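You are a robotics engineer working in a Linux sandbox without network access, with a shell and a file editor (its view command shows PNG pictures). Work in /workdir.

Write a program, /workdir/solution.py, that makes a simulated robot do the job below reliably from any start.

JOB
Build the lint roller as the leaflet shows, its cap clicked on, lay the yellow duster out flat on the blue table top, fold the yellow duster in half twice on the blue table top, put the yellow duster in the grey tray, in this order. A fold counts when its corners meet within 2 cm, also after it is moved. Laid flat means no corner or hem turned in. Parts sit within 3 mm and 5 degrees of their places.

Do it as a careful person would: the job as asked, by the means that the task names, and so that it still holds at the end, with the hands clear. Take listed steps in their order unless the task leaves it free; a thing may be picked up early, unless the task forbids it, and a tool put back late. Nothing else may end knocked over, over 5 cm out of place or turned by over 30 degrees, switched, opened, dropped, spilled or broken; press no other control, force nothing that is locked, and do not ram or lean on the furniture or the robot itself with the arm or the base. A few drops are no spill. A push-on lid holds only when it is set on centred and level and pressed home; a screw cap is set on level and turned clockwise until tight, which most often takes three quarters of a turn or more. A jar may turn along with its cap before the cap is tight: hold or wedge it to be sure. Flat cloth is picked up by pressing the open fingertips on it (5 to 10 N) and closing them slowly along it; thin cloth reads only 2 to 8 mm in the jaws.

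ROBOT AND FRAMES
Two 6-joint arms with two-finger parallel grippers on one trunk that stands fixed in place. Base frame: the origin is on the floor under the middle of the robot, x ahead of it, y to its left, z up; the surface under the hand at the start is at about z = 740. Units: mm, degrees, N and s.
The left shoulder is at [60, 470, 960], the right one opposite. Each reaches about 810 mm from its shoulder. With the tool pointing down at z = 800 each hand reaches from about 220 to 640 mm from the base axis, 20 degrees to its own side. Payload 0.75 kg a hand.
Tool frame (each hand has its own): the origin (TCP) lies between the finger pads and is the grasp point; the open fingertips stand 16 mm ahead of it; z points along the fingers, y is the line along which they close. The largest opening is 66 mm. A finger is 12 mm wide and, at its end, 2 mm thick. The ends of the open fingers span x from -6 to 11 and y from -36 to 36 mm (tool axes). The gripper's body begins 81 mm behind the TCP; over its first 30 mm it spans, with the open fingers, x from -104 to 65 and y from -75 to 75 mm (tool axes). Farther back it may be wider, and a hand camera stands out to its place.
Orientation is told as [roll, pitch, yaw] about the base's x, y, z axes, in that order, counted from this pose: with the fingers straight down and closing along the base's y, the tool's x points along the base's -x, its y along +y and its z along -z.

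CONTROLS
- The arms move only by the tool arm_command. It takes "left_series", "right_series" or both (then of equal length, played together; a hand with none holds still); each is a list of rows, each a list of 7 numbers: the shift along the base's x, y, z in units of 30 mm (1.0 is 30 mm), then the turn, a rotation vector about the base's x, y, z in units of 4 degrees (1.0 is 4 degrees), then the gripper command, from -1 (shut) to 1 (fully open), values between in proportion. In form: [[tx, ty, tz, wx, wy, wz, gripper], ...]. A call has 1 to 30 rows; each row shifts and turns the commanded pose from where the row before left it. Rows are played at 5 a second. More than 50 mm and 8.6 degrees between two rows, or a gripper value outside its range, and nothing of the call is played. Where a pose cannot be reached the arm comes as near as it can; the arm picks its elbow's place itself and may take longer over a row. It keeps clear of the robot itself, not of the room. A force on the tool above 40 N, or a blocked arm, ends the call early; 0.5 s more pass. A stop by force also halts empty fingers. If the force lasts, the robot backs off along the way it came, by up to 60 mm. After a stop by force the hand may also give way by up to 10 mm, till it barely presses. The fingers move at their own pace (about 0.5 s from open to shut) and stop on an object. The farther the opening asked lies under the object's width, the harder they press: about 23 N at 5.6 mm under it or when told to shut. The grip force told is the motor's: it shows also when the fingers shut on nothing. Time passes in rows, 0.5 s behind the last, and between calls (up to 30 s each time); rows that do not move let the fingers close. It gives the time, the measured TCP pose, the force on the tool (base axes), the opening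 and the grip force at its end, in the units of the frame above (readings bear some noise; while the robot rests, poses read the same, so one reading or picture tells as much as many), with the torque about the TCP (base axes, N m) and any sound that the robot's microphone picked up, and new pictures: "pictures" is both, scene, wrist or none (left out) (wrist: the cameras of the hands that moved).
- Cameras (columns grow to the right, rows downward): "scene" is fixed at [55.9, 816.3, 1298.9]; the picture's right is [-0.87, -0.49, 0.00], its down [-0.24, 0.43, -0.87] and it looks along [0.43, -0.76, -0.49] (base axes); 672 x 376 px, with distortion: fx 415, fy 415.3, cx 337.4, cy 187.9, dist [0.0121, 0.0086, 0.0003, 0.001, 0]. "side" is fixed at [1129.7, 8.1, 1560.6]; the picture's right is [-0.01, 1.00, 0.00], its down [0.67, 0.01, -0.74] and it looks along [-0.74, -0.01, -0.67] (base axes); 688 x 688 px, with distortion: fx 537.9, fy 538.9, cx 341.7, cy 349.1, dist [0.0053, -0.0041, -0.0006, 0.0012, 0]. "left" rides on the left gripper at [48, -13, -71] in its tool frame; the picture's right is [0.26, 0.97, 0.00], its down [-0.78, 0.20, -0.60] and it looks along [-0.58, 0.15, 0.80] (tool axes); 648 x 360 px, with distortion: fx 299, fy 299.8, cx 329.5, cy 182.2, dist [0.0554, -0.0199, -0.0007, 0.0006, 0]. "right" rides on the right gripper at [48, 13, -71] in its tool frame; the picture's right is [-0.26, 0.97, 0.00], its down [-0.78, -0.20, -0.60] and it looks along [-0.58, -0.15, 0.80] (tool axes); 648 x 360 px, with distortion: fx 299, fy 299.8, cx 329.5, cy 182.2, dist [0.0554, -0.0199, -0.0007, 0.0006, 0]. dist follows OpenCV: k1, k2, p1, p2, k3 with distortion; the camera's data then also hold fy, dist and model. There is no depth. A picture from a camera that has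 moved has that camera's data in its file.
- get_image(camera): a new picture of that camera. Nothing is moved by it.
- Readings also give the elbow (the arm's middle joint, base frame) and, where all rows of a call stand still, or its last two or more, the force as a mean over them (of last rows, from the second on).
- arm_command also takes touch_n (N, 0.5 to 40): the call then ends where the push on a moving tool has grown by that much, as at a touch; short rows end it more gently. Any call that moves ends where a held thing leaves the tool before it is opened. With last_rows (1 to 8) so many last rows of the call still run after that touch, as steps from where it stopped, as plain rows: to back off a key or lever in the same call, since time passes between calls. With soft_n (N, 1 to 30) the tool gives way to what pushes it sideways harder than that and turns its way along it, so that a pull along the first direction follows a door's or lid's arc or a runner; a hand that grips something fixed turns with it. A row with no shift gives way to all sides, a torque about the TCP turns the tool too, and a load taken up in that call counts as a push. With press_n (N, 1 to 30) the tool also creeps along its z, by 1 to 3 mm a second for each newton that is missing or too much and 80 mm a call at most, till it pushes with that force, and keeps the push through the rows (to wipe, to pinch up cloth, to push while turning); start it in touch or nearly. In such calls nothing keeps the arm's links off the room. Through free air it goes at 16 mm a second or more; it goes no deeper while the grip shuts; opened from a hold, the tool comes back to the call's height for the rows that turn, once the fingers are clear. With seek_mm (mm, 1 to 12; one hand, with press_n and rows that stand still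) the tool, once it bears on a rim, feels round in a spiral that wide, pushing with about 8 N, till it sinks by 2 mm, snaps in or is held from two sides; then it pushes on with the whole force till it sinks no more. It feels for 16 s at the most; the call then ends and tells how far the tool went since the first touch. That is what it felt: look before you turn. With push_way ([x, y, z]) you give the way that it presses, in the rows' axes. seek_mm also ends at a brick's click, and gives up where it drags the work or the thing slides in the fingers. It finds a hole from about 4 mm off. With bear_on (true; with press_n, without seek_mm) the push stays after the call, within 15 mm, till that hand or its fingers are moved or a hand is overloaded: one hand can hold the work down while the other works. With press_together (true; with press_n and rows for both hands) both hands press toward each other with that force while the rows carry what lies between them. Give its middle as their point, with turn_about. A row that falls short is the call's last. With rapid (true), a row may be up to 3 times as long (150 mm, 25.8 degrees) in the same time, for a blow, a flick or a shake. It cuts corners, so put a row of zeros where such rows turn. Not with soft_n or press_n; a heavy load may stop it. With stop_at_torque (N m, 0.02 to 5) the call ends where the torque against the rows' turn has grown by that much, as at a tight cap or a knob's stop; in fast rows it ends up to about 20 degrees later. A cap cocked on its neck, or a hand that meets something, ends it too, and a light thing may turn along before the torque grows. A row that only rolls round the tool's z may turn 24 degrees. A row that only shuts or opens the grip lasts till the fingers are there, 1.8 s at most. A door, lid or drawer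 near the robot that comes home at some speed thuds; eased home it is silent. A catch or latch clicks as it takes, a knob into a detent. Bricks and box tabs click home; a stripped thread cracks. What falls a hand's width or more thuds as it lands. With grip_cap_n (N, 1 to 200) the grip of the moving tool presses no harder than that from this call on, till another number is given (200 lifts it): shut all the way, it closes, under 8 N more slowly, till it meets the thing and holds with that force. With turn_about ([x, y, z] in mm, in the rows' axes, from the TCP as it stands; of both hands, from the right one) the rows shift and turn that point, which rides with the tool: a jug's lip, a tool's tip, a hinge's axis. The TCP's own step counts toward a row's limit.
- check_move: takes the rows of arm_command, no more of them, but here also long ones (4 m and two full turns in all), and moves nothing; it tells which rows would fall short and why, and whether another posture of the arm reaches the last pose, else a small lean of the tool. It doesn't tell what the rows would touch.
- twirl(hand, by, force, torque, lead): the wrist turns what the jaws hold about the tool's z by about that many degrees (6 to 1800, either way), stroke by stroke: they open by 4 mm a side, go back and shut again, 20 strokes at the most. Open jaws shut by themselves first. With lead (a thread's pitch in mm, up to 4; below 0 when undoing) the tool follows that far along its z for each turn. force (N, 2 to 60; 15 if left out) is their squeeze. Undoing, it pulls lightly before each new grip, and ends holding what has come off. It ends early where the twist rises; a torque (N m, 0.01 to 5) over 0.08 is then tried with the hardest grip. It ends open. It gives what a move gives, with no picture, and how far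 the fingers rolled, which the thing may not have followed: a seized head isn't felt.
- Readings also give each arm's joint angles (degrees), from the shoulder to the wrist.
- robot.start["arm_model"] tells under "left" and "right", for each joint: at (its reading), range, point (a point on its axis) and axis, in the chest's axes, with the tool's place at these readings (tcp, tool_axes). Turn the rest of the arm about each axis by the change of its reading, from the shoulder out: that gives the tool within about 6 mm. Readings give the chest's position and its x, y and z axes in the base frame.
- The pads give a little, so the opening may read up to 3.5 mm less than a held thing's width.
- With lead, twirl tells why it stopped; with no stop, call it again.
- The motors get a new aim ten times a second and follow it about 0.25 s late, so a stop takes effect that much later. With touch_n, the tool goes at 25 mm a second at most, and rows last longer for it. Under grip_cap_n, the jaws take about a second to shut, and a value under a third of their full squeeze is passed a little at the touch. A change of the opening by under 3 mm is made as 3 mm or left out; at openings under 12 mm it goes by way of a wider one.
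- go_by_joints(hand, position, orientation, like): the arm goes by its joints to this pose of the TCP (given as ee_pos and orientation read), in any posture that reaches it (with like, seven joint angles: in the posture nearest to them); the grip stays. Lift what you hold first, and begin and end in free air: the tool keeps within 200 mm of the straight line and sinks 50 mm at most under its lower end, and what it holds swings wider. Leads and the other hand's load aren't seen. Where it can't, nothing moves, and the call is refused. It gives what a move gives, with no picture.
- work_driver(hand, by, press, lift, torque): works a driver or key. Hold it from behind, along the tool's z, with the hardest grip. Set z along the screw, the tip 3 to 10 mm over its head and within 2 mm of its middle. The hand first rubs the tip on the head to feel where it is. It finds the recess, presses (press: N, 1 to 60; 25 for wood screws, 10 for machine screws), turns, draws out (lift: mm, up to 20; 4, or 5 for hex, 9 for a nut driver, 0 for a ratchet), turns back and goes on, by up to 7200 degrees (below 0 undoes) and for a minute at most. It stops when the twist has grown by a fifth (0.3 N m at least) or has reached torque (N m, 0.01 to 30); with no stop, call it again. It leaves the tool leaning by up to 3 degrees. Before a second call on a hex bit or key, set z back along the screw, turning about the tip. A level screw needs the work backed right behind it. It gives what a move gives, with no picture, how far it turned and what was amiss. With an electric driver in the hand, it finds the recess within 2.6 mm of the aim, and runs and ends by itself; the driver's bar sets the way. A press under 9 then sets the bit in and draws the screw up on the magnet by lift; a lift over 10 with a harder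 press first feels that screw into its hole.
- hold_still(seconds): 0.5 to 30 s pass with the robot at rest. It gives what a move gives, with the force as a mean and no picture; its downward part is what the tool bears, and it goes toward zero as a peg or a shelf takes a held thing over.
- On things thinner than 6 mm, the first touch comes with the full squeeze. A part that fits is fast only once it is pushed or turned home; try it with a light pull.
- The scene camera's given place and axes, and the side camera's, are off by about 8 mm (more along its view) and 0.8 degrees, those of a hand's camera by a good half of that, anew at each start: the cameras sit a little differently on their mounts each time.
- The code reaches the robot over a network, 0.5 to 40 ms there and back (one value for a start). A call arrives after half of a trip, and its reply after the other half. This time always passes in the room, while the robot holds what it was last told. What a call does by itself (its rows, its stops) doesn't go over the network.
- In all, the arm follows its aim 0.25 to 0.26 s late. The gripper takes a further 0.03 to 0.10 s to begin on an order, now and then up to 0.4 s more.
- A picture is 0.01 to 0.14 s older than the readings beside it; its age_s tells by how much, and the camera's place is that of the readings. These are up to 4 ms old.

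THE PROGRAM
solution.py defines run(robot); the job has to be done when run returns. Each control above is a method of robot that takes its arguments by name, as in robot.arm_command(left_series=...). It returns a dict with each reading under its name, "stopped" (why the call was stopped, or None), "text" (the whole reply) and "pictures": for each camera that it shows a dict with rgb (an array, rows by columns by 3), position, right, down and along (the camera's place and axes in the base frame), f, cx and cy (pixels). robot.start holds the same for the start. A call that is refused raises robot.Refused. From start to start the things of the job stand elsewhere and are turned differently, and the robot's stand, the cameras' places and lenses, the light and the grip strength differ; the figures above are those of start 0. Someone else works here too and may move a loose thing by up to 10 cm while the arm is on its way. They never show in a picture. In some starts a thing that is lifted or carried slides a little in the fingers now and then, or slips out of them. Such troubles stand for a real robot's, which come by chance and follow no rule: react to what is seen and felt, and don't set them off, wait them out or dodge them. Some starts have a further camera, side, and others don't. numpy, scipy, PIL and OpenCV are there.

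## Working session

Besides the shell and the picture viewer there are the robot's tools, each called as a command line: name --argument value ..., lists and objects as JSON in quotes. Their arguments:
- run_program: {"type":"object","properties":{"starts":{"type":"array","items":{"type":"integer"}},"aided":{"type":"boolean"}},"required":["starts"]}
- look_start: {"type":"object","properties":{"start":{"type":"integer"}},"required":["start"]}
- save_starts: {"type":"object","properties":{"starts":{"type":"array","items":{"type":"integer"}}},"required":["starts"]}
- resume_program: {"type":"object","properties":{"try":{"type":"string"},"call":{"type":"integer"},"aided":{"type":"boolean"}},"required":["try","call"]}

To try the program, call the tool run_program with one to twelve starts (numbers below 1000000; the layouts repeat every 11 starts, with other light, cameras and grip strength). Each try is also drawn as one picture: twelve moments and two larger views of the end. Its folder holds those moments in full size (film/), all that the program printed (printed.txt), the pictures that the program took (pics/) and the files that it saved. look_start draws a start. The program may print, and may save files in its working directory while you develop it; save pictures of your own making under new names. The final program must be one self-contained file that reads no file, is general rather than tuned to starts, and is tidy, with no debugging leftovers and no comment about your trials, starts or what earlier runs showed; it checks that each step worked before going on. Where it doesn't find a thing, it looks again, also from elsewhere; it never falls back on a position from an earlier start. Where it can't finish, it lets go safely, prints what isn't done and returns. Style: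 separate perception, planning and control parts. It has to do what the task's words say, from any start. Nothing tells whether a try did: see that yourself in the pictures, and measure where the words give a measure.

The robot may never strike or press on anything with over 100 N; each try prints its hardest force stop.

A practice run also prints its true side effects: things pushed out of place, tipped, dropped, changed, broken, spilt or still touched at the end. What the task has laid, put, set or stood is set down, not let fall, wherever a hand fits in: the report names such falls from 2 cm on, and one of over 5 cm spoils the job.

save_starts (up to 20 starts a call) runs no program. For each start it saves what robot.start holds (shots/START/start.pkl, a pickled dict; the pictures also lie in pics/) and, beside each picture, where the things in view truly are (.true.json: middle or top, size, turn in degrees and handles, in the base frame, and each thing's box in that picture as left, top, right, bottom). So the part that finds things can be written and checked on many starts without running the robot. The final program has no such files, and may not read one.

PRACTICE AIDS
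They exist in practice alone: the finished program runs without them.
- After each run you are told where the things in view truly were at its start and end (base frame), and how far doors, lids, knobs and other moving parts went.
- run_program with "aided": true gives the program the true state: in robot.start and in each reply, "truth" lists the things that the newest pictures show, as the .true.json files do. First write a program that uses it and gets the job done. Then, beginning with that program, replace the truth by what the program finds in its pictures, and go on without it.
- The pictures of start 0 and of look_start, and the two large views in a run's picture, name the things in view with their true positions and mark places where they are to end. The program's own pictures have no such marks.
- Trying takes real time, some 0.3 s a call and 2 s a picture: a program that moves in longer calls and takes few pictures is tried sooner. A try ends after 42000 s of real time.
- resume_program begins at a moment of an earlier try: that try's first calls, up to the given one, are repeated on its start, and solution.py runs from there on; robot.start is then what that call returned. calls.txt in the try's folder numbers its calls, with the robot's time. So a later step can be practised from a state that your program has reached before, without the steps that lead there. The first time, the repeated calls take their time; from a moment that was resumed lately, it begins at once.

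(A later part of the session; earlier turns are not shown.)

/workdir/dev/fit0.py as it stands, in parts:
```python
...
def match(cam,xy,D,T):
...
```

```bash
cd /workdir; cat dev/cl.py; cat dev/x_all.py; cat mk.sh; cat dev/p.py; ls runs | sed 's/_.*//' | sort | uniq -c | tail -22 | tr '\n' ';'
```

```text
def duster(rig,cam='side',tag=''):
    rig.robot.get_image(camera='side' if 'side' in rig.robot.start['pictures'] else 'scene'); t=SPY[0].truth.get('duster')
    if t is None: note(tag); return np.zeros((4,3))
    note(tag,[[int(x) for x in c] for c in t['own_corners']],'open',t['lies_open'],'top',t['top_z'],{k:v for k,v in t.items() if k not in('name','centre','corners','top_z','own_corners','lies_open')} or '')
    return np.array(t['own_corners'])
def START(): return int(os.getcwd().split('start')[-1])
def show(sil,tag,marks=(),corners=True):
    im=np.zeros((*sil.mask.shape,3),np.float32); w=np.zeros(sil.mask.shape,np.float32)
    for v in sil.views:
        px=v.project(sil.grid); ray=unit(sil.grid-v.camera.p); k=v.sample(v.free.astype(np.float32),px)*ray[...,2]**2
        better=k>w; im[better]=v.sample(v.smooth,px)[better]; w=np.maximum(w,k)
    s=2 if sil.pitch>=1 else 1
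    im=cv2.resize((255*(im/255)**0.8).astype(np.uint8),None,fx=s,fy=s,interpolation=cv2.INTER_CUBIC); f=lambda p:tuple(int(round(u)) for u in ((np.asarray(p)[:2]-sil.low)/sil.pitch+.5)[::-1]*s)
    for p,k in zip(sil.rim[::3],sil.sure[::3]): im[f(p)[::-1][0]%im.shape[0],f(p)[::-1][1]%im.shape[1]]=(0,0,255) if k else (255,0,255)
    for p in marks: cv2.circle(im,f(p),3,(255,0,0),-1)
    if corners and 'duster' in SPY[0].truth:
        for p in SPY[0].truth['duster']['own_corners']: cv2.circle(im,f(p),5,(0,255,0),1)
    if sil.pitch>1.5 and sil.area>0:
        c=f(sil.centre()); im=cv2.getRectSubPix(im,(520,520),c)
    cv2.imwrite(f'sil_{SPY[0].n:03d}_{tag}.png',im[::-1,::-1,::-1])
def RUN(): return int(os.getcwd().split('/')[-1].split('_')[0])
def own(rig):
    rig.robot.get_image(camera='side'); return np.array(SPY[0].truth['duster']['own_corners'])[:,:2]
LIMIT=4300
def budget():
    if time.time()-SPY[0].t0>LIMIT: raise Failure('dev time limit')
def gaps(rig,tag):
    c=duster(rig,tag=tag); note('GAPS',np.sort(norm(c[:,None,:2]-c[None,:,:2])[np.triu_indices(4,1)]).round(),'rel',(c-c.mean(0)).round().astype(int).tolist()); return c
def closeup(rig,tag):
    c=gaps(rig,tag); mid=np.array(SPY[0].truth['duster']['centre'][:2]) if 'duster' in SPY[0].truth else None
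    if c[0,0]>0:
        for g in [c] if tag!='=FOLD1' else [c[np.argsort(c[:,1])[k:k+2]] for k in (2,0)]:
            p=g[g[:,2].argmin(),:2]; gaze(rig,'right',[p+40*unit(mid-p)-20*toward(15)],230,15)
        note('closeup')
def layers(rig,tag,inward,along,off=0):
    rig.robot.get_image(camera='side' if 'side' in rig.robot.start['pictures'] else 'scene'); t=SPY[0].truth.get('duster'); tips=rig.tips('right')
    c=np.array(t['own_corners']) if t else np.zeros((4,3)); d=c-tips
    note('=L',tag,'w',rig.width('right'),tips,np.c_[-d[:,:2]@inward+off,-d[:,:2]@along,d[:,2]].round().astype(int).tolist())
def main(rig,spy):
    try:
        for done in do_job(rig): note('DONE',done)
    except Failure: traceback.print_exc(limit=-2,file=sys.stdout)
    clear_hands(rig)
#!/bin/sh
cd /workdir && cat dev/cl.py "$1" > dev/_x.py && python3 build.py dev/_x.py && python3 -c "compile(open('/workdir/solution.py').read(),'s','exec')" && echo built
import sys; sys.path.insert(0,'/workdir/dev')
from v import *
import os,re,json
def plist(r,run=133):
    fs=glob.glob(f'/workdir/runs/{run}_start{r}/pics/*.png'); return sorted(fs,key=lambda f:int(os.path.basename(f).split('_')[0]))
def num(f): return int(os.path.basename(f).split('_')[0])
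def cam(f): return json.load(open(f[:-4]+'.json'))
def img(f): return cv2.imread(f)[::-1,::-1,::-1]
def high(r,z=900,run=133): return [f for f in plist(r,run) if num(f)>0 and cam(f)['position'][2]>z]
sys.path.insert(0,'/workdir')
import importlib
S=importlib.import_module(os.environ.get('MOD','final_38000'))
from scipy.spatial.transform import Rotation
def hand_of(f): return os.path.basename(f)[:-4].split('_')[1]
def tool_of(f):
    c=cam(f); R=np.column_stack([c['right'],c['down'],c['along']]); u,_,vt=np.linalg.svd(R)
    return S.Pose(np.array(c['position']),u@vt)@S.Arm(hand_of(f)).mount.inverse()
def view_from(f,arm=None,opening=65.9):
    h=hand_of(f); c=cam(f); t=tool_of(f)
    if arm is None: arm=calib(os.path.dirname(os.path.dirname(f)))['arms'][h]
    reply={h+'_joint angles':np.insert(arm.joints(t),2,0),h+'_ee_pos':t.p,h+'_orientation':Rotation.from_matrix(t.R@S.TOOL_DOWN.T).as_euler('xyz',degrees=True),h+'_grip_width':opening}
    return S.View(arm,{**c,'rgb':cv2.imread(f)[...,::-1]},reply)
_C={}
def calib(d):
    if d not in _C:
        st=pickle.load(open(d+'/cal.pkl','rb')); arms={}
        for h,(o,m) in st['arms'].items(): arms[h]=S.Arm(h); arms[h].offsets=o; arms[h].mount=S.Pose(*m)
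        sc=S.Scene(); sc.tray=S.Pose(*st['tray']); sc.front=st['front']; sc.leaflet=st['leaflet'] and S.Pose(*st['leaflet'])
        p=S.Pose(*st['stand']); sc.bodies={'stand':S.Body('stand',p),'cover':S.Body('cover',p.shifted(101.2*S.UP))}
        _C[d]=dict(arms=arms,scene=sc)
    return _C[d]
def scene_of(r,run=133): return calib(f'/workdir/runs/{run}_start{r}')['scene']
def pic(r,n,run=133): return glob.glob(f'/workdir/runs/{run}_start{r}/pics/{n:03d}_*.png')[0]
def top(v,mid,half=130,z=745,pitch=1.0):
    g=S.level_grid(np.subtract(mid,half),np.add(mid,half),z,pitch); px=np.clip(v.project(g),-50,2000).astype(np.float32)
    return cv2.remap(v.rgb,px[...,0],px[...,1],cv2.INTER_CUBIC)[::-1,::-1]
def aim(f):
    """where a gaze looks, and from how far"""
    t=tool_of(f); c=cam(f); az=S.heading(t.R[:,1])-90
    d=S.rot(-17*S.at_height(S.toward(az+90),0))@t.R[:,2]; k=(740-c['position'][2])/d[2]
    return np.array(c['position'][:2])+k*d[:2],k
def kinds(r,run=133):
    out=[]
    for f in plist(r,run):
        if num(f)<300: continue
        p,k=aim(f); t=tool_of(f); az=S.wrap(S.heading(t.R[:,1])-90)
        out.append((num(f),hand_of(f)[0],round(k),p.round(),round(az),round(t.to_world(S.TIPS)[2]-740),f))
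    return out
def groups(r,run=133):
    G=[]
    for k in kinds(r,run):
        ok=(370<k[2]<435 or 205<k[2]<270) and k[0]>385 and k[5]>60 and abs(abs(k[4])-90)>4 or (k[1]=='l' and 370<k[2]<435 and k[0]>385)
        if not ok: G.append([]); continue
        if G and G[-1] and G[-1][-1][1]==k[1] and k[0]-G[-1][-1][0]<=3 and abs(G[-1][-1][2]-k[2])<40: G[-1].append(k)
        else: G.append([k])
    return [g for g in G if g]
def stitch(views,mid,half,pitch,z=742):
    g=S.level_grid(np.subtract(mid,half),np.add(mid,half),z,pitch); im=np.zeros((*g.shape[:2],3),np.uint8); w=np.zeros(g.shape[:2])
    for v in views:
        px=np.clip(v.project(g),-50,2000).astype(np.float32); ray=S.unit(g-v.camera.p); k=v.sample(v.free.astype(np.float32),px)*ray[...,2]**2
        b=k>w; im[b]=cv2.remap(v.rgb,px[...,0],px[...,1],cv2.INTER_CUBIC)[b]; w=np.maximum(w,k)
    return im[::-1,::-1]
S.crispness=lambda im:1.0
def story(r,name,lo=0,hi=9999,cols=10,size=190,near=False,run=133):
    sc=scene_of(r,run); ims=[];lab=[]
    for g in groups(r,run):
        if not lo<=g[0][0]<=hi or (g[0][2]<300 and not near): continue
        g=[k for k in g if k[3][1]>sc.tray.p[1]+150][-3:]
        if not g: continue
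        vs=[view_from(k[-1]) for k in g]
        ims.append(stitch(vs,[420,sc.tray.p[1]+330],250,500/size) if g[0][2]>300 else stitch(vs,np.mean([k[3] for k in g],0),95,190/size)); lab.append(f'{g[0][0]}{g[0][1]}{len(g)}')
    return ims,lab
      1 112;     12 113;     12 114;      1 115;      1 116;      1 117;      1 118;      1 119;      1 120;      1 121;     12 122;     12 123;      1 125;      1 126;      1 127;      1 128;      1 129;      1 130;      1 131;      8 132;     12 133;      1 134;
```

```bash
cd /workdir; for r in 113 114 122 123; do for d in runs/${r}_*; do echo "== $d $(wc -l < $d/out.txt 2>/dev/null)"; grep -A1 -E "=SWEPT|=IRON|=IN |=END|slid|scooped|^ *[0-9]* *in " $d/out.txt | grep -E "GAPS|=SWEPT|=IRON|=IN |=END" | sed -E 's/\[\[.*open.*//' | tr '\n' ' ' | cut -c1-50 >/dev/null; done; done 2>/dev/null | tr '\n' ' '; echo; grep -v "^ *$" runs/123_start*/out.txt | head -5; ls runs/12[5-9]_* runs/13[01]_* -d; ls dev
```

```text
== runs/113_start76 281 == runs/113_start77 342 == runs/113_start78 279 == runs/113_start79 479 == runs/113_start80 163 == runs/113_start81 289 == runs/113_start82 437 == runs/113_start83 163 == runs/113_start84 360 == runs/113_start85 308 == runs/113_start86 288 == runs/113_start87 367 == runs/114_start88 222 == runs/114_start89 218 == runs/114_start90 214 == runs/114_start91 215 == runs/114_start92 216 == runs/114_start93 213 == runs/114_start94 223 == runs/114_start95 239 == runs/114_start96 217 == runs/114_start97 214 == runs/114_start98 214 == runs/114_start99 224 == runs/122_start100 353 == runs/122_start101 375 == runs/122_start102 268 == runs/122_start103 347 == runs/122_start104 271 == runs/122_start105 279 == runs/122_start106 419 == runs/122_start107 381 == runs/122_start108 398 == runs/122_start109 150 == runs/122_start110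 267 == runs/122_start111 98 == runs/123_start112 383 == runs/123_start113 367 == runs/123_start114 328 == runs/123_start115 259 == runs/123_start116 332 == runs/123_start117 381 == runs/123_start118 422 == runs/123_start119 400 == runs/123_start120 366 == runs/123_start121 356 == runs/123_start122 270 == runs/123_start123 241 
runs/123_start112/out.txt:[32] t=55 rt=108 checkpoint survey
runs/123_start112/out.txt:[32] t=55 rt=111 grasp ring 17 24 [ 43.5  63.   53.9 -48.5  55.8  93.6]
runs/123_start112/out.txt:[34] t=72 rt=123 sight ring 0.97 117 [-0.7 -0.4  0.5]
runs/123_start112/out.txt:[42] t=80 rt=130 width 31.6 32.9 [ 1.6 -1.5 -0.2]
runs/123_start112/out.txt:[42] t=80 rt=130 placing 28 0
runs/125_start114
runs/126_start112
runs/127_start114
runs/128_start114
runs/129_start114
runs/130_start114
runs/131_start114
__pycache__
_v.py
_x.py
cal1.py
cal133.py
cal2.pkl
cal2.py
cal3.py
cal4.py
cl.py
dry.py
dry2.py
dry3.py
dry5.py
dry6.py
dry7.py
ed.py
fit0.py
flats.py
full.py
hangs.py
hooks.py
hull.py
kin0.py
last.py
lay.py
layouts.pkl
lib0.py
mix.py
names.py
near.py
o.sh
p.py
p.sh
plain.pkl
plain.py
r.sh
s6v.py
seq.py
side.py
sol.py
stacks.py
story.py
story2.py
t.sh
t1.py
t10.py
t11.py
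t12.py
t13.py
t14.py
t15.py
t16.py
t17.py
t18.py
t19.py
t2.py
t20.py
t21.py
t22.py
t23.py
t24.py
t25.py
t26.py
t3.py
t30.py
t31.py
t32.py
t33.py
t34.py
t4.py
t40.py
t41.py
t42.py
t43.py
t5.py
t50.py
t51.py
t52.py
t6.py
t60.py
t61.py
t7.py
t8.py
t9.py
tagpics.py
tc.py
times.py
tq.py
v.py
wide.py
x_all.py
x_build.py
x_c1.py
x_c2.py
x_c3.py
x_carry.py
x_conc.py
x_edge.py
x_f1.py
x_f2.py
x_f5.py
x_ff.py
x_g1.py
x_g2.py
x_g3.py
x_g4.py
x_g5.py
x_g6.py
x_k1.py
x_k2.py
x_k3.py
x_l2.py
x_l3.py
x_lay.py
x_lv.py
x_m2.py
x_m3.py
x_n1.py
x_p1.py
x_p2.py
x_p3.py
x_p4.py
x_peck.py
x_pick.py
x_q1.py
x_r1.py
x_r2.py
x_r3.py
x_r4.py
x_r5.py
x_ro.py
x_s1.py
x_s2.py
x_s5.py
x_s6.py
x_servo.py
x_step.py
x_survey.py
x_t1.py
x_t2.py
x_t3.py
x_t4.py
x_t5.py
zoom.py
```

```bash
cd /workdir; for d in runs/123_*; do echo "== $d"; grep -E "checkpoint (flat|fold|turned)|anew|FLAT\?|=FLAP|=RED|=CHECK|DONE" $d/out.txt | sed -E 's/ t=[0-9]+ rt=([0-9]+)/ \1/; s/\[\[[-0-9, ]+\], \[.*open/ open/; s/moved.*//; s/sides \[[^]]*\]//' | cut -c1-100 ; done | head -230
```

```text
== runs/123_start112
[364] 619 DONE 1
[510] 1701   =FLAP right [28.3 17.4] seen 30 0.131 w 1.7 h 11 
[529] 1803   =FLAP left [27.  12.4] seen 28 0.064 w 1.7 h 8 
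[548] 1905 FLAT?  cut 12.3 stray 7.1 area 0.959  open 0.98 top 753.0 
[623] 2239   =FLAP right [28.  21.6] seen 16 0.088 w 1.7 h 10 
[645] 2343   =FLAP left [27.4 12.3] seen 20 0.114 w 2.0 h 12 
[664] 2425 FLAT?  cut 4.1 stray 6.7 area 0.963  open 0.99 top 757.0 
[664] 2425 checkpoint flat
[664] 2425 DONE 2
[689] 2497   =FLAP right [26.3 15.8] seen 23 0.142 w 1.7 h 10 
[708] 2581   =FLAP left [26.4 11. ] seen 24 0.166 w 1.7 h 9 
[724] 2663   =RED left 25.0 0.039 flap 28.3 miss 3.1 lat
[725] 2668   =RED right 30.5 0.147 flap 26.8 miss 1.6 lat
[761] 2824 checkpoint fold1
[792] 2982 checkpoint turned
[832] 3238   =FLAP right [33.  28.5] seen 26 0.103 w 2.7 h 9 
[850] 3427   =FLAP left [33.4 29.1] seen 25 0.151 w 2.7 h 7 
[866] 3614   =RED left 34.0 0.034 flap 29.3 miss -5.2 lat
[867] 3621   =RED right 27.0 0.148 flap 30.3 miss 1.7 lat
[902] 3814 checkpoint fold2
[905] 3819 DONE 3
== runs/123_start113
[388] 686 DONE 1
[540] 1885   =FLAP right [24.6 15.9] seen 33 0.077 w 2.1 h 10 
[560] 1967   =FLAP left [27.4 11.4] seen 31 0.143 w 2.1 h 11 
[579] 2056 FLAT?  cut 10.2 stray 13.3 area 0.859  open 0.91 top 758.0 
[656] 2407   =FLAP right [27.5 18.2] seen 26 0.195 w 2.1 h 10 
[676] 2495   =FLAP left [28.2 13.9] seen None 0.01 w 1.9 h 8 
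[695] 2582 FLAT?  cut 6.6 stray 4.1 area 0.937  open 0.99 top 756.0 
[695] 2582 checkpoint flat
[695] 2582 DONE 2
[736] 2710   =FLAP right [27.2 19.3] seen 29 0.188 w 2.1 h 9 
[754] 2809   =FLAP left [31.8 13.5] seen 30 0.114 w 2.1 h 10 
[770] 2941   =RED left 6.5 0.099 flap 34.3 miss 17.3 lat
[771] 2944   =RED right 25.0 0.155 flap 33.3 miss -0.5 lat
[786] 3041   =RED left None 0.01 flap 51.8 miss None lat
[787] 3045   =RED right 25.5 0.147 flap 33.3 miss -0.5 lat
[824] 3232 checkpoint fold1
[853] 3405 checkpoint turned
[895] 3631   =FLAP right [31.8 28.2] seen 30 0.107 w 5.0 h 8 
[913] 3774   =FLAP left [33.3 32.2] seen 25 0.056 w 2.5 h 5 
[929] 3964   =RED left 33.0 0.069 flap 29.3 miss -3.3 lat
[930] 3970   =RED right 19.0 0.087 flap 34.3 miss 6.1 lat
[945] 4131   =RED left 30.0 0.071 flap 27.3 miss -1.3 lat
[946] 4140   =RED right 7.0 0.044 flap 41.3 miss 13.8 lat
[961] 4279   =RED left 31.5 0.087 flap 30.3 miss -8.7 lat
[962] 4284   =RED right None 0.013 flap 53.3 miss None lat
[1001] 4490 checkpoint fold2
[1004] 4494 DONE 3
== runs/123_start114
[351] 646 DONE 1
[495] 1643   =FLAP right [31.2 19.7] seen 30 0.135 w 2.4 h 8 
[513] 1736   =FLAP left [27.2 11.9] seen 32 0.112 w 2.0 h 11 
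[532] 1847 FLAT?  cut 7.2 stray 6.9 area 0.918  open 0.97 top 752.0 
[532] 1847 checkpoint flat
[532] 1847 DONE 2
[570] 1972   =FLAP right [29.1 16.8] seen 35 0.117 w 2.2 h 9 
[592] 2084   =FLAP left [27.5 11.2] seen 32 0.103 w 1.8 h 11 
[608] 2170   =RED left 27.5 0.199 flap 35.8 miss -4.5 lat
[609] 2174   =RED right 22.0 0.099 flap 38.8 miss -2.2 lat
[645] 2321 checkpoint fold1
[676] 2451 checkpoint turned
[716] 2604   =FLAP right [39.2 29.9] seen 39 0.085 w 3.1 h 7 
[734] 2712   =FLAP left [34.9 27.8] seen 18 0.12 w 3.7 h 13 
[750] 2866   =RED left 24.5 0.139 flap 21.8 miss 7.9 lat
[751] 2874   =RED right 26.5 0.086 flap 43.3 miss -5.0 lat
[766] 3026   =RED left 20.5 0.158 flap 35.8 miss 2.4 lat
[767] 3031   =RED right 26.5 0.097 flap 33.8 miss -2.3 lat
[801] 3345 checkpoint fold2
[804] 3350 DONE 3
== runs/123_start115
[345] 670 DONE 1
Spreading the duster anew: the duster's hem doesn't lie open.
[461] 1657 DONE 1
Spreading the duster anew: the duster's hem doesn't lie open.
[590] 2552 DONE 1
Spreading the duster anew: the duster's hem doesn't lie open.
[706] 3719 DONE 1
== runs/123_start116
[369] 666 DONE 1
[552] 1898   =FLAP right [30.4 18.4] seen 31 0.12 w 2.3 h 8 
[574] 2009   =FLAP left [29.9 10. ] seen 37 0.136 w 1.7 h 7 
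[593] 2099 FLAT?  cut 10.3 stray 12.3 area 0.869  open 0.91 top 758.0 
[669] 2490   =FLAP right [28.  21.4] seen None 0.0 w 1.7 h 11 
[692] 2606   =FLAP left [26.3 12.8] seen 20 0.114 w 1.7 h 11 
[711] 2692 FLAT?  cut 13.8 stray 6.6 area 0.955  open 0.99 top 759.0 
[785] 3204   =FLAP right [22.5 14.4] seen 38 0.094 w 2.3 h 10 
[805] 3399   =FLAP left [27.5 11.5] seen None 0.004 w 2.6 h 10 
[824] 3544 FLAT?  cut 16.7 stray 16.1 area 0.853  open 0.91 top 755.0 
[899] 4073   =FLAP right [22.9 16.7] seen 38 0.062 w 1.7 h 10 
[921] 4244   =FLAP left [25.2 12.5] seen 25 0.229 w 1.7 h 8 
[940] 4350 FLAT?  cut 10.3 stray 6.1 area 0.945  open 0.97 top 760.0 
[940] 4350 checkpoint flat
[940] 4350 DONE 2
[980] 4485   =FLAP right [26.8 19.7] seen 28 0.112 w 1.7 h 9 
[1002] 4586   =FLAP left [24.5 11.9] seen 21 0.153 w 1.7 h 11 
[1018] 4672   =RED left 22.0 0.124 flap 24.8 miss 11.7 lat
[1019] 4676   =RED right 32.0 0.143 flap 32.3 miss -4.6 lat
[1034] 4761   =RED left 52.0 0.05 flap 36.3 miss -30.0 lat
[1035] 4766   =RED right 31.5 0.139 flap 26.3 miss -0.4 lat
[1050] 4847   =RED left 35.5 0.024 flap 6.3 miss 13.9 lat
[1051] 4851   =RED right 32.0 0.141 flap 26.8 miss 1.6 lat
Spreading the duster anew: the duster's edges don't meet.
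[1057] 4889 DONE 1
== runs/123_start117
[387] 664 DONE 1
[535] 1699   =FLAP right [27.2 19.1] seen 32 0.114 w 2.2 h 8 
[553] 1797   =FLAP left [25.7 10.7] seen 23 0.146 w 1.8 h 9 
[572] 1899 FLAT?  cut 5.1 stray 4.5 area 0.939  open 0.97 top 755.0 
[646] 2237   =FLAP right [26.  17.3] seen 25 0.129 w 1.9 h 9 
[667] 2334   =FLAP left [25.8 11.4] seen 17 0.08 w 2.2 h 11 
[686] 2426 FLAT?  cut 5.1 stray 5.8 area 0.954  open 0.98 top 750.0 
[686] 2426 checkpoint flat
[686] 2426 DONE 2
[726] 2544   =FLAP right [26.9 17.9] seen 28 0.091 w 1.9 h 8 
[748] 2647   =FLAP left [25.5 13.5] seen 21 0.047 w 1.9 h 7 
[764] 2728   =RED left 38.5 0.065 flap 24.8 miss -6.2 lat
[765] 2732   =RED right 31.5 0.145 flap 32.3 miss -3.1 lat
[780] 2842   =RED left 42.5 0.099 flap 19.8 miss -4.4 lat
[781] 2850   =RED right 31.5 0.144 flap 26.8 miss 1.4 lat
[819] 3014 checkpoint fold1
[848] 3188 checkpoint turned
[884] 3467   =FLAP right [33.4 23.3] seen 23 0.145 w 11.2 h 9 
[906] 3690   =FLAP left [36.1 35.2] seen 21 0.124 w 11.2 h 11 
[922] 3790   =RED left 42.0 0.128 flap 25.3 miss -8.4 lat
[923] 3797   =RED right 33.0 0.109 flap 27.3 miss -2.4 lat
[938] 3938   =RED left 41.5 0.145 flap 18.3 miss -3.4 lat
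[939] 3947   =RED right 32.0 0.119 flap 27.3 miss 0.6 lat
[974] 4226 checkpoint fold2
[977] 4232 DONE 3
== runs/123_start118
[350] 639 DONE 1
Spreading the duster anew: the duster's hem doesn't lie open.
[481] 1665 DONE 1
[628] 2435   =FLAP right [31.8 21.7] seen 31 0.079 w 2.1 h 10 
[649] 2536   =FLAP left [26.3 15.8] seen 29 0.029 w 1.8 h 10 
[668] 2630 FLAT?  cut 12.0 stray 12.0 area 0.822  open 0.91 top 755.0 
[762] 3212   =FLAP right [27.5 17.1] seen 25 0.109 w 2.3 h 10 
[784] 3377   =FLAP left [26.9 16. ] seen 29 0.148 w 1.8 h 7 
[803] 3521 FLAT?  cut 7.7 stray 4.7 area 0.914  open 0.99 top 753.0 
[803] 3521 checkpoint flat
[803] 3521 DONE 2
[846] 3685   =FLAP right [28.2 19. ] seen 27 0.12 w 1.8 h 9 
[869] 3787   =FLAP left [26.8 11.2] seen 26 0.173 w 2.3 h 8 
[885] 3937   =RED left 9.0 0.033 flap 30.3 miss 22.1 lat
[886] 3942   =RED right 32.0 0.142 flap 31.3 miss -3.4 lat
[901] 4061   =RED left None -0.003 flap 49.3 miss None lat
[902] 4067   =RED right 32.0 0.138 flap 26.3 miss -0.5 lat
[938] 4278 checkpoint fold1
[967] 4399 checkpoint turned
[1005] 4550   =FLAP right [30.9 25.5] seen 26 0.07 w 3.2 h 9 
[1024] 4678   =FLAP left [35.1 28. ] seen 26 0.077 w 8.5 h 5 
[1040] 4796   =RED left 35.0 0.062 flap 29.8 miss -6.5 lat
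[1041] 4800   =RED right 29.5 0.046 flap 29.8 miss -1.3 lat
[1077] 4963 checkpoint fold2
[1080] 4968 DONE 3
== runs/123_start119
[362] 640 DONE 1
Spreading the duster anew: the duster's hem doesn't lie open.
[481] 1582 DONE 1
Spreading the duster anew: the duster's hem doesn't lie open.
[606] 2415 DONE 1
[753] 3380   =FLAP right [28.5 20.9] seen 21 0.059 w 1.7 h 11 
[775] 3552   =FLAP left [29.5 13.3] seen 33 0.117 w 1.9 h 7 
[794] 3674 FLAT?  cut 25.2 stray 12.5 area 0.946  open 0.98 top 756.0 
[867] 4159   =FLAP right [24.2 17.2] seen None 0.005 w 2.0 h 10 
[888] 4341   =FLAP left [26.6 12.5] seen 24 0.1 w 2.0 h 8 
[907] 4434 FLAT?  cut 10.0 stray 7.4 area 0.958  open 0.97 top 756.0 
[907] 4434 checkpoint flat
[907] 4434 DONE 2
[950] 4592   =FLAP right [26.7 18.4] seen 30 0.139 w 1.8 h 9 
[968] 4678   =FLAP left [29.1 11.6] seen 26 0.109 w 1.9 h 6 
[984] 4782   =RED left 28.0 0.154 flap 29.8 miss 0.5 lat
[985] 4787   =RED right 31.5 0.129 flap 33.8 miss -5.7 lat
[1000] 4870   =RED left 27.0 0.158 flap 30.3 miss 0.7 lat
[1001] 4873   =RED right 29.5 0.114 flap 26.8 miss 0.6 lat
[1036] 4998 checkpoint fold1
[1065] 5088 checkpoint turned
[1103] 5209   =FLAP right [33.4 23.2] seen 29 0.122 w 4.1 h 8 
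[1121] 5310   =FLAP left [34.9 27.3] seen 24 0.048 w 2.7 h 7 
[1137] 5408   =RED left 40.0 0.142 flap 27.8 miss -9.0 lat
[1138] 5414   =RED right 29.0 0.08 flap 32.8 miss -2.1 lat
[1153] 5498   =RED left 39.0 0.105 flap 20.3 miss -1.9 lat
[1154] 5502   =RED right 27.0 0.143 flap 31.3 miss 1.6 lat
[1188] 5673 checkpoint fold2
[1191] 5677 DONE 3
== runs/123_start120
[394] 702 DONE 1
[544] 1749   =FLAP right [26.2 15.4] seen 21 0.042 w 2.4 h 10 
[565] 1858   =FLAP left [24.9 14.2] seen 15 0.081 w 2.7 h 6 
[584] 1954 FLAT?  cut 38.1 stray 25.6 area 0.952  open 0.97 top 754.0 
[654] 2306   =FLAP right [25.4 16.8] seen 29 0.064 w 1.8 h 11 
[673] 2395   =FLAP left [28.  12.6] seen 26 0.118 w 2.0 h 8 
[692] 2484 FLAT?  cut 5.7 stray 8.0 area 0.974  open 0.97 top 753.0 
[692] 2484 checkpoint flat
[692] 2484 DONE 2
[729] 2603   =FLAP right [24.9 16.3] seen 29 0.118 w 2.0 h 8 
[751] 2692   =FLAP left [26.8 12. ] seen 27 0.062 w 1.8 h 9 
[767] 2779   =RED left 26.0 0.083 flap 31.3 miss 0.4 lat
[768] 2785   =RED right 32.5 0.119 flap 33.3 miss -6.8 lat
[783] 2888   =RED left 27.0 0.074 flap 32.3 miss -0.4 lat
[784] 2894   =RED right 31.0 0.115 flap 25.8 miss 0.6 lat
[821] 3091 checkpoint fold1
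[850] 3247 checkpoint turned
[889] 3510   =FLAP right [33.4 22.1] seen 28 0.105 w 3.6 h 10 
[910] 3733   =FLAP left [34.2 28.7] seen 27 0.129 w 3.8 h 8 
[926] 3904   =RED left 26.0 0.159 flap 31.3 miss 1.7 lat
[927] 3910   =RED right 27.0 0.076 flap 31.8 miss 0.6 lat
[961] 4189 checkpoint fold2
[964] 4194 DONE 3
== runs/123_start121
[377] 652 DONE 1
[525] 1626   =FLAP right [25.7 14.5] seen 28 0.097 w 1.9 h 11 
[545] 1734   =FLAP left [27. 15.] seen 27 0.028 w 2.1 h 9 
[564] 1832 FLAT?  cut 5.3 stray 4.2 area 0.904  open 0.9 top 750.0 
[638] 2160   =FLAP right [30.2 18.6] seen 26 0.118 w 2.1 h 10 
[658] 2263   =FLAP left [27.8 12.1] seen 28 0.167 w 2.1 h 10 
[677] 2346 FLAT?  cut 8.1 stray 5.5 area 0.989  open 0.98 top 753.0 
[677] 2346 checkpoint flat
[677] 2346 DONE 2
[717] 2475   =FLAP right [28.3 15.8] seen 29 0.133 w 2.3 h 10 
[735] 2586   =FLAP left [28.9 12.6] seen 29 0.113 w 2.1 h 11 
[751] 2699   =RED left 27.0 0.128 flap 32.8 miss -1.0 lat
[752] 2704   =RED right 31.5 0.087 flap 33.3 miss -6.3 lat
[767] 2809   =RED left 27.5 0.165 flap 31.3 miss 0.9 lat
[768] 2816   =RED right 31.0 0.104 flap 26.8 miss -0.5 lat
[805] 3006 checkpoint fold1
[834] 3129 checkpoint turned
[870] 3375   =FLAP right [33.4 21.4] seen 29 0.14 w 4.2 h 10 
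```

```bash
cd /workdir; sed -n '/checkpoint flat/,$p' runs/123_start114/out.txt | cut -c1-260 | head -90; tail -5 runs/133_start127/calls.txt; nproc; for r in 125 127 131; do tail -1 runs/${r}_*/out.txt | cut -c1-80; done
```

```text
[532] t=735 rt=1847 checkpoint flat
[532] t=735 rt=1847 [402.  -14.3]
[532] t=735 rt=1847 DONE 2
[539] t=742 rt=1856 RECT (350.0, 350.0) sides [354.6 352.5 342.7 352.1] faults [9.6 7.4] [[570, 172, 741], [570, -175, 746], [218, -179, 741], [226, 160, 741]] open 0.97 top 752.0 
[539] t=742 rt=1856 GAPS [339. 344. 347. 352. 480. 497.]
[552] t=769 rt=1914 drawn ahead [[574, 171, 741], [573, -172, 746], [281, -185, 741], [282, 163, 741]] open 0.82 top 768.0 
[554] t=772 rt=1917   corner right [ 279.2 -178.2] [ 282.2 -187.7]
[559] t=779 rt=1930 level right -1.8:-11
[560] t=780 rt=1933   corner right [ 282.2 -187.7] [ 282.7 -186.7]
[561] t=780 rt=1934 pressed [ 289.7 -169.8  741.5] [[574, 171, 741], [573, -172, 746], [281, -182, 741], [282, 163, 741]] open 0.82 top 768.0 
[563] t=785 rt=1952   gathered [2.6] [array([ 307.9, -168.1,  742.1])]
[570] t=790 rt=1972 shut [ 305.9 -166.8  749.2] [[574, 171, 741], [574, -172, 745], [302, -179, 759], [265, 151, 741]] open 0.83 top 764.0 
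[570] t=790 rt=1972   =FLAP right [29.1 16.8] seen 35 0.117 w 2.2 h 9 moved [19.  3.] rel [[-4.0, -12.0, 10.0]]
[572] t=795 rt=1989   corner left [276.7 159.3] [260.8 157.7]
[581] t=806 rt=2035 level left 1.4:18 1.9:-32 1.9:-28 1.6:19 1.7:-21
[582] t=807 rt=2039   corner left [260.8 157.7] [262.8 154.2]
[583] t=807 rt=2040 pressed [268.3 143.  741.7] [[574, 171, 741], [574, -172, 745], [304, -178, 759], [264, 151, 741]] open 0.82 top 764.0 
[585] t=812 rt=2061   gathered [7.3] [array([285.7, 144.5, 742.1])]
[592] t=818 rt=2084 shut [283.4 140.9 751.4] [[574, 171, 741], [574, -172, 745], [304, -177, 759], [281, 141, 751]] open 0.82 top 762.0 
[592] t=818 rt=2084   =FLAP left [27.5 11.2] seen 32 0.103 w 1.8 h 11 moved [19.  0.] rel [[-2.0, -0.0, -0.0]]
[593] t=824 rt=2103 checkpoint upright1
[593] t=824 rt=2103 Line(centre=array([295.6, -12.3]), angle=np.float32(90.20454), span=np.float64(317.97672596090047)) {'right': np.float64(34.833333333333336), 'left': np.float64(31.833333333333336)} {'right': np.float64(16.846793850612098), 'left': np.float
[594] t=824 rt=2104 upright [[475, 157, 741], [466, -189, 745], [272, -184, 871], [273, 148, 860]] open 0.61 top 872.0 
[596] t=825 rt=2109   far corner [469.4 158.5] [ 470.6 -187.5] -> [476.9 157. ] [ 470.7 -194. ]
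[599] t=829 rt=2123   far corner [476.9 157. ] [ 470.7 -194. ] -> [477.4 157. ] [ 470.2 -193.5]
[602] t=832 rt=2137   far corner [477.4 157. ] [ 470.2 -193.5] -> [477.4 157. ] [ 469.7 -193. ]
[607] t=838 rt=2166 landed [441.7 141.1 750.3] [ 431.3 -175.9  750.9] [441.  140.6] [ 431.3 -177.2] [[472, 162, 741], [465, -189, 750], [428, -188, 760], [440, 141, 750]] open 0.5 top 764.0 
[608] t=839 rt=2170   =RED left 27.5 0.199 flap 35.8 miss -4.5 lat
[609] t=840 rt=2174   =RED right 22.0 0.099 flap 38.8 miss -2.2 lat
[614] t=846 rt=2196 =SWEPT [[474, 161, 741], [467, -189, 747], [452, -191, 744], [458, 146, 752]] open 0.51 top 754.0 
[614] t=846 rt=2196 GAPS [ 15.  22. 335. 337. 350. 353.] rel [[11, 179, -5], [4, -171, 1], [-11, -173, -2], [-5, 164, 6]]
[623] t=858 rt=2243   ironed [array([459. , 140. , 744.7]), array([ 452.7, -177.1,  745.4])]
[629] t=863 rt=2260 =IRON [[471, 163, 741], [468, -188, 744], [462, -188, 745], [462, 153, 751]] open 0.51 top 753.0 
[629] t=863 rt=2260 GAPS [  6.  13. 341. 341. 351. 351.] rel [[5, 178, -4], [2, -173, -1], [-4, -173, 0], [-4, 168, 6]]
[637] t=875 rt=2298   ironed [array([458.4, 129.8, 744.2]), array([ 454.1, -165.3,  745.4])]
[643] t=879 rt=2314 =IRON [[469, 163, 741], [469, -186, 744], [466, -186, 746], [460, 154, 751]] open 0.5 top 755.0 
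[643] t=879 rt=2314 GAPS [  3.  13. 340. 340. 349. 349.] rel [[3, 177, -4], [3, -172, -2], [0, -172, 0], [-6, 168, 6]]
[645] t=888 rt=2321 checkpoint fold1
[645] t=888 rt=2321 [386.1 -16. ]
[646] t=888 rt=2322 =FOLD1 [[469, 163, 741], [469, -186, 744], [466, -186, 746], [460, 154, 751]] open 0.5 top 755.0 
[646] t=888 rt=2322 GAPS [  3.  13. 340. 340. 349. 349.] rel [[3, 177, -4], [3, -172, -2], [0, -172, 0], [-6, 168, 6]]
[650] t=898 rt=2330 closeup
[657] t=906 rt=2338 RECT (350.0, 175.0) sides [176.5 345.1 175.4 362. ] faults [28.   3.8] [[469, 163, 741], [469, -186, 744], [466, -186, 746], [460, 154, 751]] open 0.5 top 755.0 
[657] t=906 rt=2338 GAPS [  3.  13. 340. 340. 349. 349.]
[657] t=906 rt=2342 turn to [410 -75] -2
[669] t=936 rt=2429 turned [[236, 10, 741], [591, 7, 744], [592, 2, 744], [246, 1, 751]] open 0.51 top 755.0 
[676] t=951 rt=2451 checkpoint turned
[676] t=951 rt=2451 [410 -75]
[683] t=959 rt=2459 RECT (350.0, 175.0) sides [359.4 174.3 346.9 176.8] faults [3.9 3.1] [[236, 10, 741], [584, 19, 744], [585, 14, 744], [246, 1, 751]] open 0.5 top 754.0 
[683] t=959 rt=2459 GAPS [  5.  13. 338. 339. 348. 349.]
[694] t=986 rt=2520 drawn ahead [[276, 10, 741], [620, 26, 744], [622, 21, 744], [287, 1, 752]] open 0.5 top 753.0 
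[696] t=989 rt=2522   corner right [ 278.  -163.2] [ 284.  -170.2]
[705] t=1000 rt=2554 level right 2.5:-33 1.9:38 2.1:-10
[706] t=1001 rt=2557   corner right [ 284.  -170.2] [ 285.  -170.7]
[707] t=1001 rt=2558 pressed [ 300.2 -140.7  741.7] [[276, 10, 741], [620, 26, 744], [622, 21, 744], [286, 1, 751]] open 0.5 top 753.0 
[709] t=1006 rt=2580   gathered [6.8] [array([ 319. , -142.1,  742.1])]
[716] t=1012 rt=2604 shut [ 313.3 -140.4  747.3] [[262, -5, 741], [617, 18, 744], [619, 13, 745], [273, -17, 752]] open 0.47 top 771.0 
[716] t=1012 rt=2604   =FLAP right [39.2 29.9] seen 39 0.085 w 3.1 h 7 moved [18.  0.] rel []
[718] t=1018 rt=2627   corner left [278.3   4.4] [266.3  -2.6]
[723] t=1025 rt=2653 level left -2.0:-6
[724] t=1026 rt=2657   corner left [266.3  -2.6] [267.8  -8.1]
[725] t=1026 rt=2659 pressed [278.8 -35.8 742.6] [[264, -11, 741], [617, 18, 744], [618, 13, 745], [275, -22, 752]] open 0.47 top 771.0 
  [726] main/do_job/fold/take_edge/take_corner/gather/play stop: stopped in row 9 (left hand): the held thing left the tool; the commanded pose is now the measured one | sound: None
[727] t=1030 rt=2685   gathered [3.7] [array([286.7, -37.5, 743.6])]
[734] t=1036 rt=2712 shut [281.9 -41.  752.7] [[276, -17, 760], [599, 28, 744], [601, 23, 744], [279, -44, 766]] open 0.45 top 774.0 
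[734] t=1036 rt=2712   =FLAP left [34.9 27.8] seen 18 0.12 w 3.7 h 13 moved [8. 3.] rel [[-6.0, -24.0, 7.0], [-3.0, 3.0, 13.0]]
[735] t=1042 rt=2747 checkpoint upright2
[735] t=1042 rt=2747 Line(centre=array([297.7, -91.1]), angle=np.float32(90.0), span=np.float64(107.19029087068489)) {'right': np.float64(39.333333333333336), 'left': np.float64(17.833333333333336)} {'right': np.float64(29.940866546564443), 'left': np.float64(
[736] t=1042 rt=2748 upright [[236, -12, 865], [432, -15, 744], [433, -20, 744], [241, -37, 875]] open 0.31 top 889.0 
[738] t=1043 rt=2757   far corner [438.   -9.8] [ 438.  -174.7] -> None [ 439.5 -195.7]
[741] t=1047 rt=2781   far corner [439.5 -30.8] [ 439.5 -195.7] -> [436.  -15.3] [ 438.  -194.7]
[744] t=1050 rt=2806   far corner [436.  -15.3] [ 438.  -194.7] -> [435.5 -14.8] [ 437.  -194.7]
[749] t=1056 rt=2858 landed [409.7 -44.1 748.7] [ 399.5 -149.3  750.8] [410.6 -42.6] [ 398.8 -149.1] [[406, -19, 752], [438, -12, 743], [439, -17, 744], [407, -44, 763]] open 0.25 top 772.0 
[750] t=1057 rt=2866   =RED left 24.5 0.139 flap 21.8 miss 7.9 lat
[751] t=1058 rt=2874   =RED right 26.5 0.086 flap 43.3 miss -5.0 lat
[754] t=1063 rt=2925   far corner [435.5 -14.8] [ 437.  -194.7] -> [441.  -11.3] [ 439.5 -192.2]
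[757] t=1066 rt=2941   far corner [441.  -11.3] [ 439.5 -192.2] -> [441.5 -12.3] [ 439.  -192.2]
[760] t=1069 rt=2965   far corner [441.5 -12.3] [ 439.  -192.2] -> [441.  -12.3] [ 438.  -193.2]
[765] t=1075 rt=3022 landed [404.8 -39.8 748.8] [ 404.3 -146.2  751.8] [405.  -39.4] [ 404.4 -146.6] [[399, -14, 752], [436, -7, 745], [438, -11, 746], [402, -40, 762]] open 0.25 top 773.0 
[766] t=1076 rt=3026   =RED left 20.5 0.158 flap 35.8 miss 2.4 lat
[767] t=1077 rt=3031   =RED right 26.5 0.097 flap 33.8 miss -2.3 lat
[772] t=1083 rt=3065 =SWEPT [[450, -9, 759], [456, -13, 743], [458, -18, 743], [465, -25, 745]] open 0.26 top 763.0 
[772] t=1083 rt=3065 GAPS [ 5.  7. 10. 12. 15. 22.] rel [[-7, 7, 12], [-1, 3, -4], [1, -2, -4], [8, -9, -2]]
[780] t=1096 rt=3155   ironed [array([422.8, -29.8, 747.8]), array([ 421.5, -177.6,  745.6])]
[786] t=1103 rt=3221 =IRON [[456, -7, 754], [455, -14, 742], [457, -18, 743], [465, -23, 741]] open 0.27 top 763.0 
[786] t=1103 rt=3221 GAPS [ 4.  7.  9. 11. 13. 18.] rel [[-2, 8, 9], [-3, 2, -3], [-1, -2, -2], [7, -8, -4]]
[793] t=1114 rt=3301   ironed [array([421.9, -40.6, 747.5]), array([ 421.5, -164.9,  746.7])]
[799] t=1119 rt=3337 =IRON [[458, -9, 750], [454, -17, 742], [456, -21, 743], [466, -22, 741]] open 0.27 top 761.0 
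[799] t=1119 rt=3337 GAPS [ 4.  9. 10. 12. 13. 15.] rel [[0, 8, 6], [-4, 0, -2], [-2, -4, -1], [8, -5, -3]]
[801] t=1129 rt=3345 checkpoint fold2
1003 1499.2 s arm_command
1004 1499.9 s arm_command
1005 1501.3 s arm_command
1006 1502.1 s arm_command
1007 1503.7 s arm_command
2
1799014194.7350903
<run_path>.Setback: the duster doesn't lie as it should
[951] t=1329 rt=552 closeup
```

```bash
cd /workdir; cat > dev/t70.py <<'E'
import glob,re
for d in sorted(glob.glob('runs/12[23]_*')):
    L=open(d+'/out.txt').read().split('\n'); st=None; out=''
    for l in L:
        l2=re.sub(r'^\[\d+\] t=\d+ rt=\d+ *','',l)
        if 'checkpoint flat' in l: st=1; out=d[-3:]
        if st==1:
            if 'drawn ahead' in l: out+=' DA'
            m=re.match(r'=FLAP (\w)\w+ (\[.*?\]) seen (\S+) \S+ w (\S+) h (\S+) moved (\[.*?\]) rel (.*)',l2)
            if m: out+=f' |{m[1]} {m[2]} s{m[3]} w{m[4]} {m[7].replace(".0","")}'
            m=re.match(r'=RED (\w)\w+ (\S+) (\S+)',l2)
            if m: out+=f' {m[1]}{m[2]}'
            if l2.startswith('GAPS') and 'rel' in l2: out+=' G'+','.join(re.findall(r'\d+',l2)[:2])
            if 'checkpoint fold1' in l or 'anew' in l: print(out); st=None
E
python3 dev/t70.py; echo; cat > dev/t71.py <<'E'
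import glob,re
for d in sorted(glob.glob('runs/12[23]_*')):
    L=open(d+'/out.txt').read().split('\n'); st=None; out=''
    for l in L:
        l2=re.sub(r'^\[\d+\] t=\d+ rt=\d+ *','',l)
        if 'checkpoint turned' in l: st=1; out=d[-3:]
        if st==1:
            m=re.match(r'=FLAP (\w)\w+ (\[.*?\]) seen (\S+) \S+ w (\S+) h (\S+) moved (\[.*?\]) rel (.*)',l2)
            if m: out+=f' |{m[1]} {m[2]} s{m[3]} w{m[4]} {m[6]} {m[7].replace(".0","")}'
            m=re.match(r'=RED (\w)\w+ (\S+) (\S+)',l2)
            if m: out+=f' {m[1]}{m[2]}'
            if 'left the tool' in l: out+=' STOP'
            if l2.startswith('GAPS') and 'rel' in l2: out+=' G'+re.findall(r'\d+',l2)[5]; last=l2.split('rel')[1]
            if 'checkpoint fold2' in l or 'anew' in l: print(out,last); st=None
E
python3 dev/t71.py
```

```text
100 DA |r [27.  17.4] s32 w2.0 [[2, -12, 2]] |l [29.3 10.2] s33 w2.4 [[4, -10, -2]] l23.0 r23.0 G3,19 G3,13 G3,11 G4,11
101 DA |r [26.  15.2] s24 w1.8 [[-1, -4, 18]] |l [26.8 12.9] s25 w8.1 [[-8, -20, 12]] l12.5 r32.5 l17.5 r29.0 G1,14 G2,10 G3,9 G3,9
106 DA |r [29.2 18.8] s32 w2.2 [[-2, -13, 0]] |l [27.5  9.9] s31 w1.9 [[-4, -1, -2]] l31.5 r20.0 l27.5 r19.0 l25.5 r4.5 l24.5 rNone G10,27 G2,19 G4,18 G5,22
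107 DA |r [30.1 19.7] s28 w2.2 [[1, -17, -1]] |l [27.4 12.1] s29 w2.2 [[-0, -7, 3]] l24.0 r30.5 G7,13 G6,6 G6,6 G6,7
108 DA |r [29.8 17.4] s28 w2.5 [[1, -17, 2]] |l [27.9 16.8] s28 w1.9 [[-1, 5, 23]] l30.0 r27.5 G4,9 G4,9 G4,6 G4,6
112 |r [26.3 15.8] s23 w1.7 [[1, -10, 13]] |l [26.4 11. ] s24 w1.7 [[-2, -12, 11]] l25.0 r30.5 G4,11 G1,11 G2,11
113 DA |r [27.2 19.3] s29 w2.1 [[7, -8, 14]] |l [31.8 13.5] s30 w2.1 [[3, -7, 16]] l6.5 r25.0 lNone r25.5 G4,17 G3,16 G4,14
114 DA |r [29.1 16.8] s35 w2.2 [[-4, -12, 10]] |l [27.5 11.2] s32 w1.8 [[-2, -0, -0]] l27.5 r22.0 G15,22 G6,13 G3,13
116 DA |r [26.8 19.7] s28 w1.7 [[-7, 2, 10]] |l [24.5 11.9] s21 w1.7 [[-12, -7, 15]] l22.0 r32.0 l52.0 r31.5 l35.5 r32.0
117 DA |r [26.9 17.9] s28 w1.9 [[-1, -5, 20]] |l [25.5 13.5] s21 w1.9 [[-4, -16, 5]] l38.5 r31.5 l42.5 r31.5 G1,9 G0,6 G1,4
118 DA |r [28.2 19. ] s27 w1.8 [[2, -11, 25]] |l [26.8 11.2] s26 w2.3 [[-0, -3, 2]] l9.0 r32.0 lNone r32.0 G4,10 G4,18 G4,31
119 DA |r [26.7 18.4] s30 w1.8 [[2, -5, 29]] |l [29.1 11.6] s26 w1.9 [[-3, -11, -1]] l28.0 r31.5 l27.0 r29.5 G3,5 G2,4 G2,3
120 DA |r [24.9 16.3] s29 w2.0 [[-9, -11, -2]] |l [26.8 12. ] s27 w1.8 [[-5, -7, 12]] l26.0 r32.5 l27.0 r31.0 G4,13 G2,10 G2,9
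121 DA |r [28.3 15.8] s29 w2.3 [[2, -14, -2]] |l [28.9 12.6] s29 w2.1 [[2, -11, 0]] l27.0 r31.5 l27.5 r31.0 G11,19 G7,12 G7,12

100 |r [31.4 27.1] s25 w4.4 [22. -2.] [] |l [35.8 28.6] s21 w2.6 [18.  1.] [[6, -25, 10], [-0, -24, 18]] l42.0 r30.5 l42.0 r29.0 G26 G20 G20 G18  [[-6, 7, 1], [-5, -2, 0], [0, -5, 0], [11, 0, 0]]
101 |r [34.7 25.1] s26 w8.6 [21. -1.] [] |l [37.8 36.6] s25 w3.1 [12.  3.] [[-9, -25, 14], [-9, -20, 3]] l27.5 r26.5 G27 G12 G13 G14  [[8, 1, 2], [-4, 3, -2], [-6, 1, -6], [1, -6, 6]]
106 |r [38.7 30.7] sNone w4.2 [19.  0.] [] |l [34.9 25.5] s12 w3.0 [17.  3.] [[-4, -13, 16], [-2, 3, 11]] l27.0 r23.833333333333336 l26.0 r29.333333333333336 G21 G20 G20 G21  [[3, 5, 1], [0, 6, -2], [3, 2, 0], [-7, -13, 2]]
107 |r [35.2 24.5] s38 w4.7 [20.  1.] [] |l [37.  27.2] s33 w2.9 [17.  3.] [[-8, -22, 27], [-2, -9, 16]] l22.0 r25.0 l21.5 r25.0 G19 G15 G15 G14  [[7, 0, 2], [-3, 2, -1], [2, 0, -4], [-7, -2, 2]]
108 |r [33.3 22.4] s32 w5.3 [20.  1.] [] |l [33.  32.5] s31 w4.7 [20.  4.] [[-12, -25, 4], [-7, -27, -3]] l28.0 r25.0 G27 G14 G12 G12  [[6, 0, -6], [-2, -2, 9], [-6, 2, 6], [2, 0, -8]]
112 |r [33.  28.5] s26 w2.7 [19.  2.] [] |l [33.4 29.1] s25 w2.7 [22.  2.] [[9, -38, 13], [0, -18, 10]] l34.0 r27.0 G14 G11 G9  [[4, -2, 4], [-1, 4, -3], [1, 2, -4], [-5, -4, 3]]
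113 |r [31.8 28.2] s30 w5.0 [23.  2.] [] |l [33.3 32.2] s25 w2.5 [19.  3.] [[5, -33, 5], [3, -14, 6]] l33.0 r19.0 l30.0 r7.0 l31.5 rNone G23 G14 G13  [[7, -2, -4], [-5, 3, 10], [-6, 0, 1], [3, -1, -6]]
114 |r [39.2 29.9] s39 w3.1 [18.  0.] [] STOP |l [34.9 27.8] s18 w3.7 [8. 3.] [[-6, -24, 7], [-3, 3, 13]] l24.5 r26.5 l20.5 r26.5 G22 G18 G15  [[0, 8, 6], [-4, 0, -2], [-2, -4, -1], [8, -5, -3]]
117 |r [33.4 23.3] s23 w11.2 [18.  0.] [] |l [36.1 35.2] s21 w11.2 [12.  0.] [[-11, -25, 10], [-10, -23, -5]] l42.0 r33.0 l41.5 r32.0 G26 G16 G15  [[3, -3, 5], [4, 2, -7], [3, 4, -8], [-10, -3, 10]]
118 |r [30.9 25.5] s26 w3.2 [23.  3.] [] |l [35.1 28. ] s26 w8.5 [20.  7.] [[-6, -20, 21], [-5, 13, 13]] l35.0 r29.5 G35 G35 G31  [[5, 10, 2], [-1, -20, 5], [-3, 3, -4], [0, 6, -2]]
119 |r [33.4 23.2] s29 w4.1 [22.  5.] [] |l [34.9 27.3] s24 w2.7 [22.  6.] [[-1, -10, 30], [-7, -24, 5]] l40.0 r29.0 l39.0 r27.0 G23 G16 G16  [[8, 2, -2], [0, -2, -4], [0, 0, -6], [-8, 0, 12]]
120 |r [33.4 22.1] s28 w3.6 [21.  3.] [] |l [34.2 28.7] s27 w3.8 [17.  3.] [[-11, -15, 8], [-16, -19, -2]] l26.0 r27.0 G26 G11 G13  [[3, -2, 3], [2, -4, -2], [2, 0, -9], [-6, 6, 8]]
121 |r [33.4 21.4] s29 w4.2 [22.  3.] [] |l [35.  30.3] s24 w3.1 [19.  6.] [[3, -10, 21], [0, -16, 11]] l32.5 r29.0 G13 G9 G11  [[5, 0, 2], [1, -1, -2], [-1, 0, -8], [-6, 1, 8]]
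```

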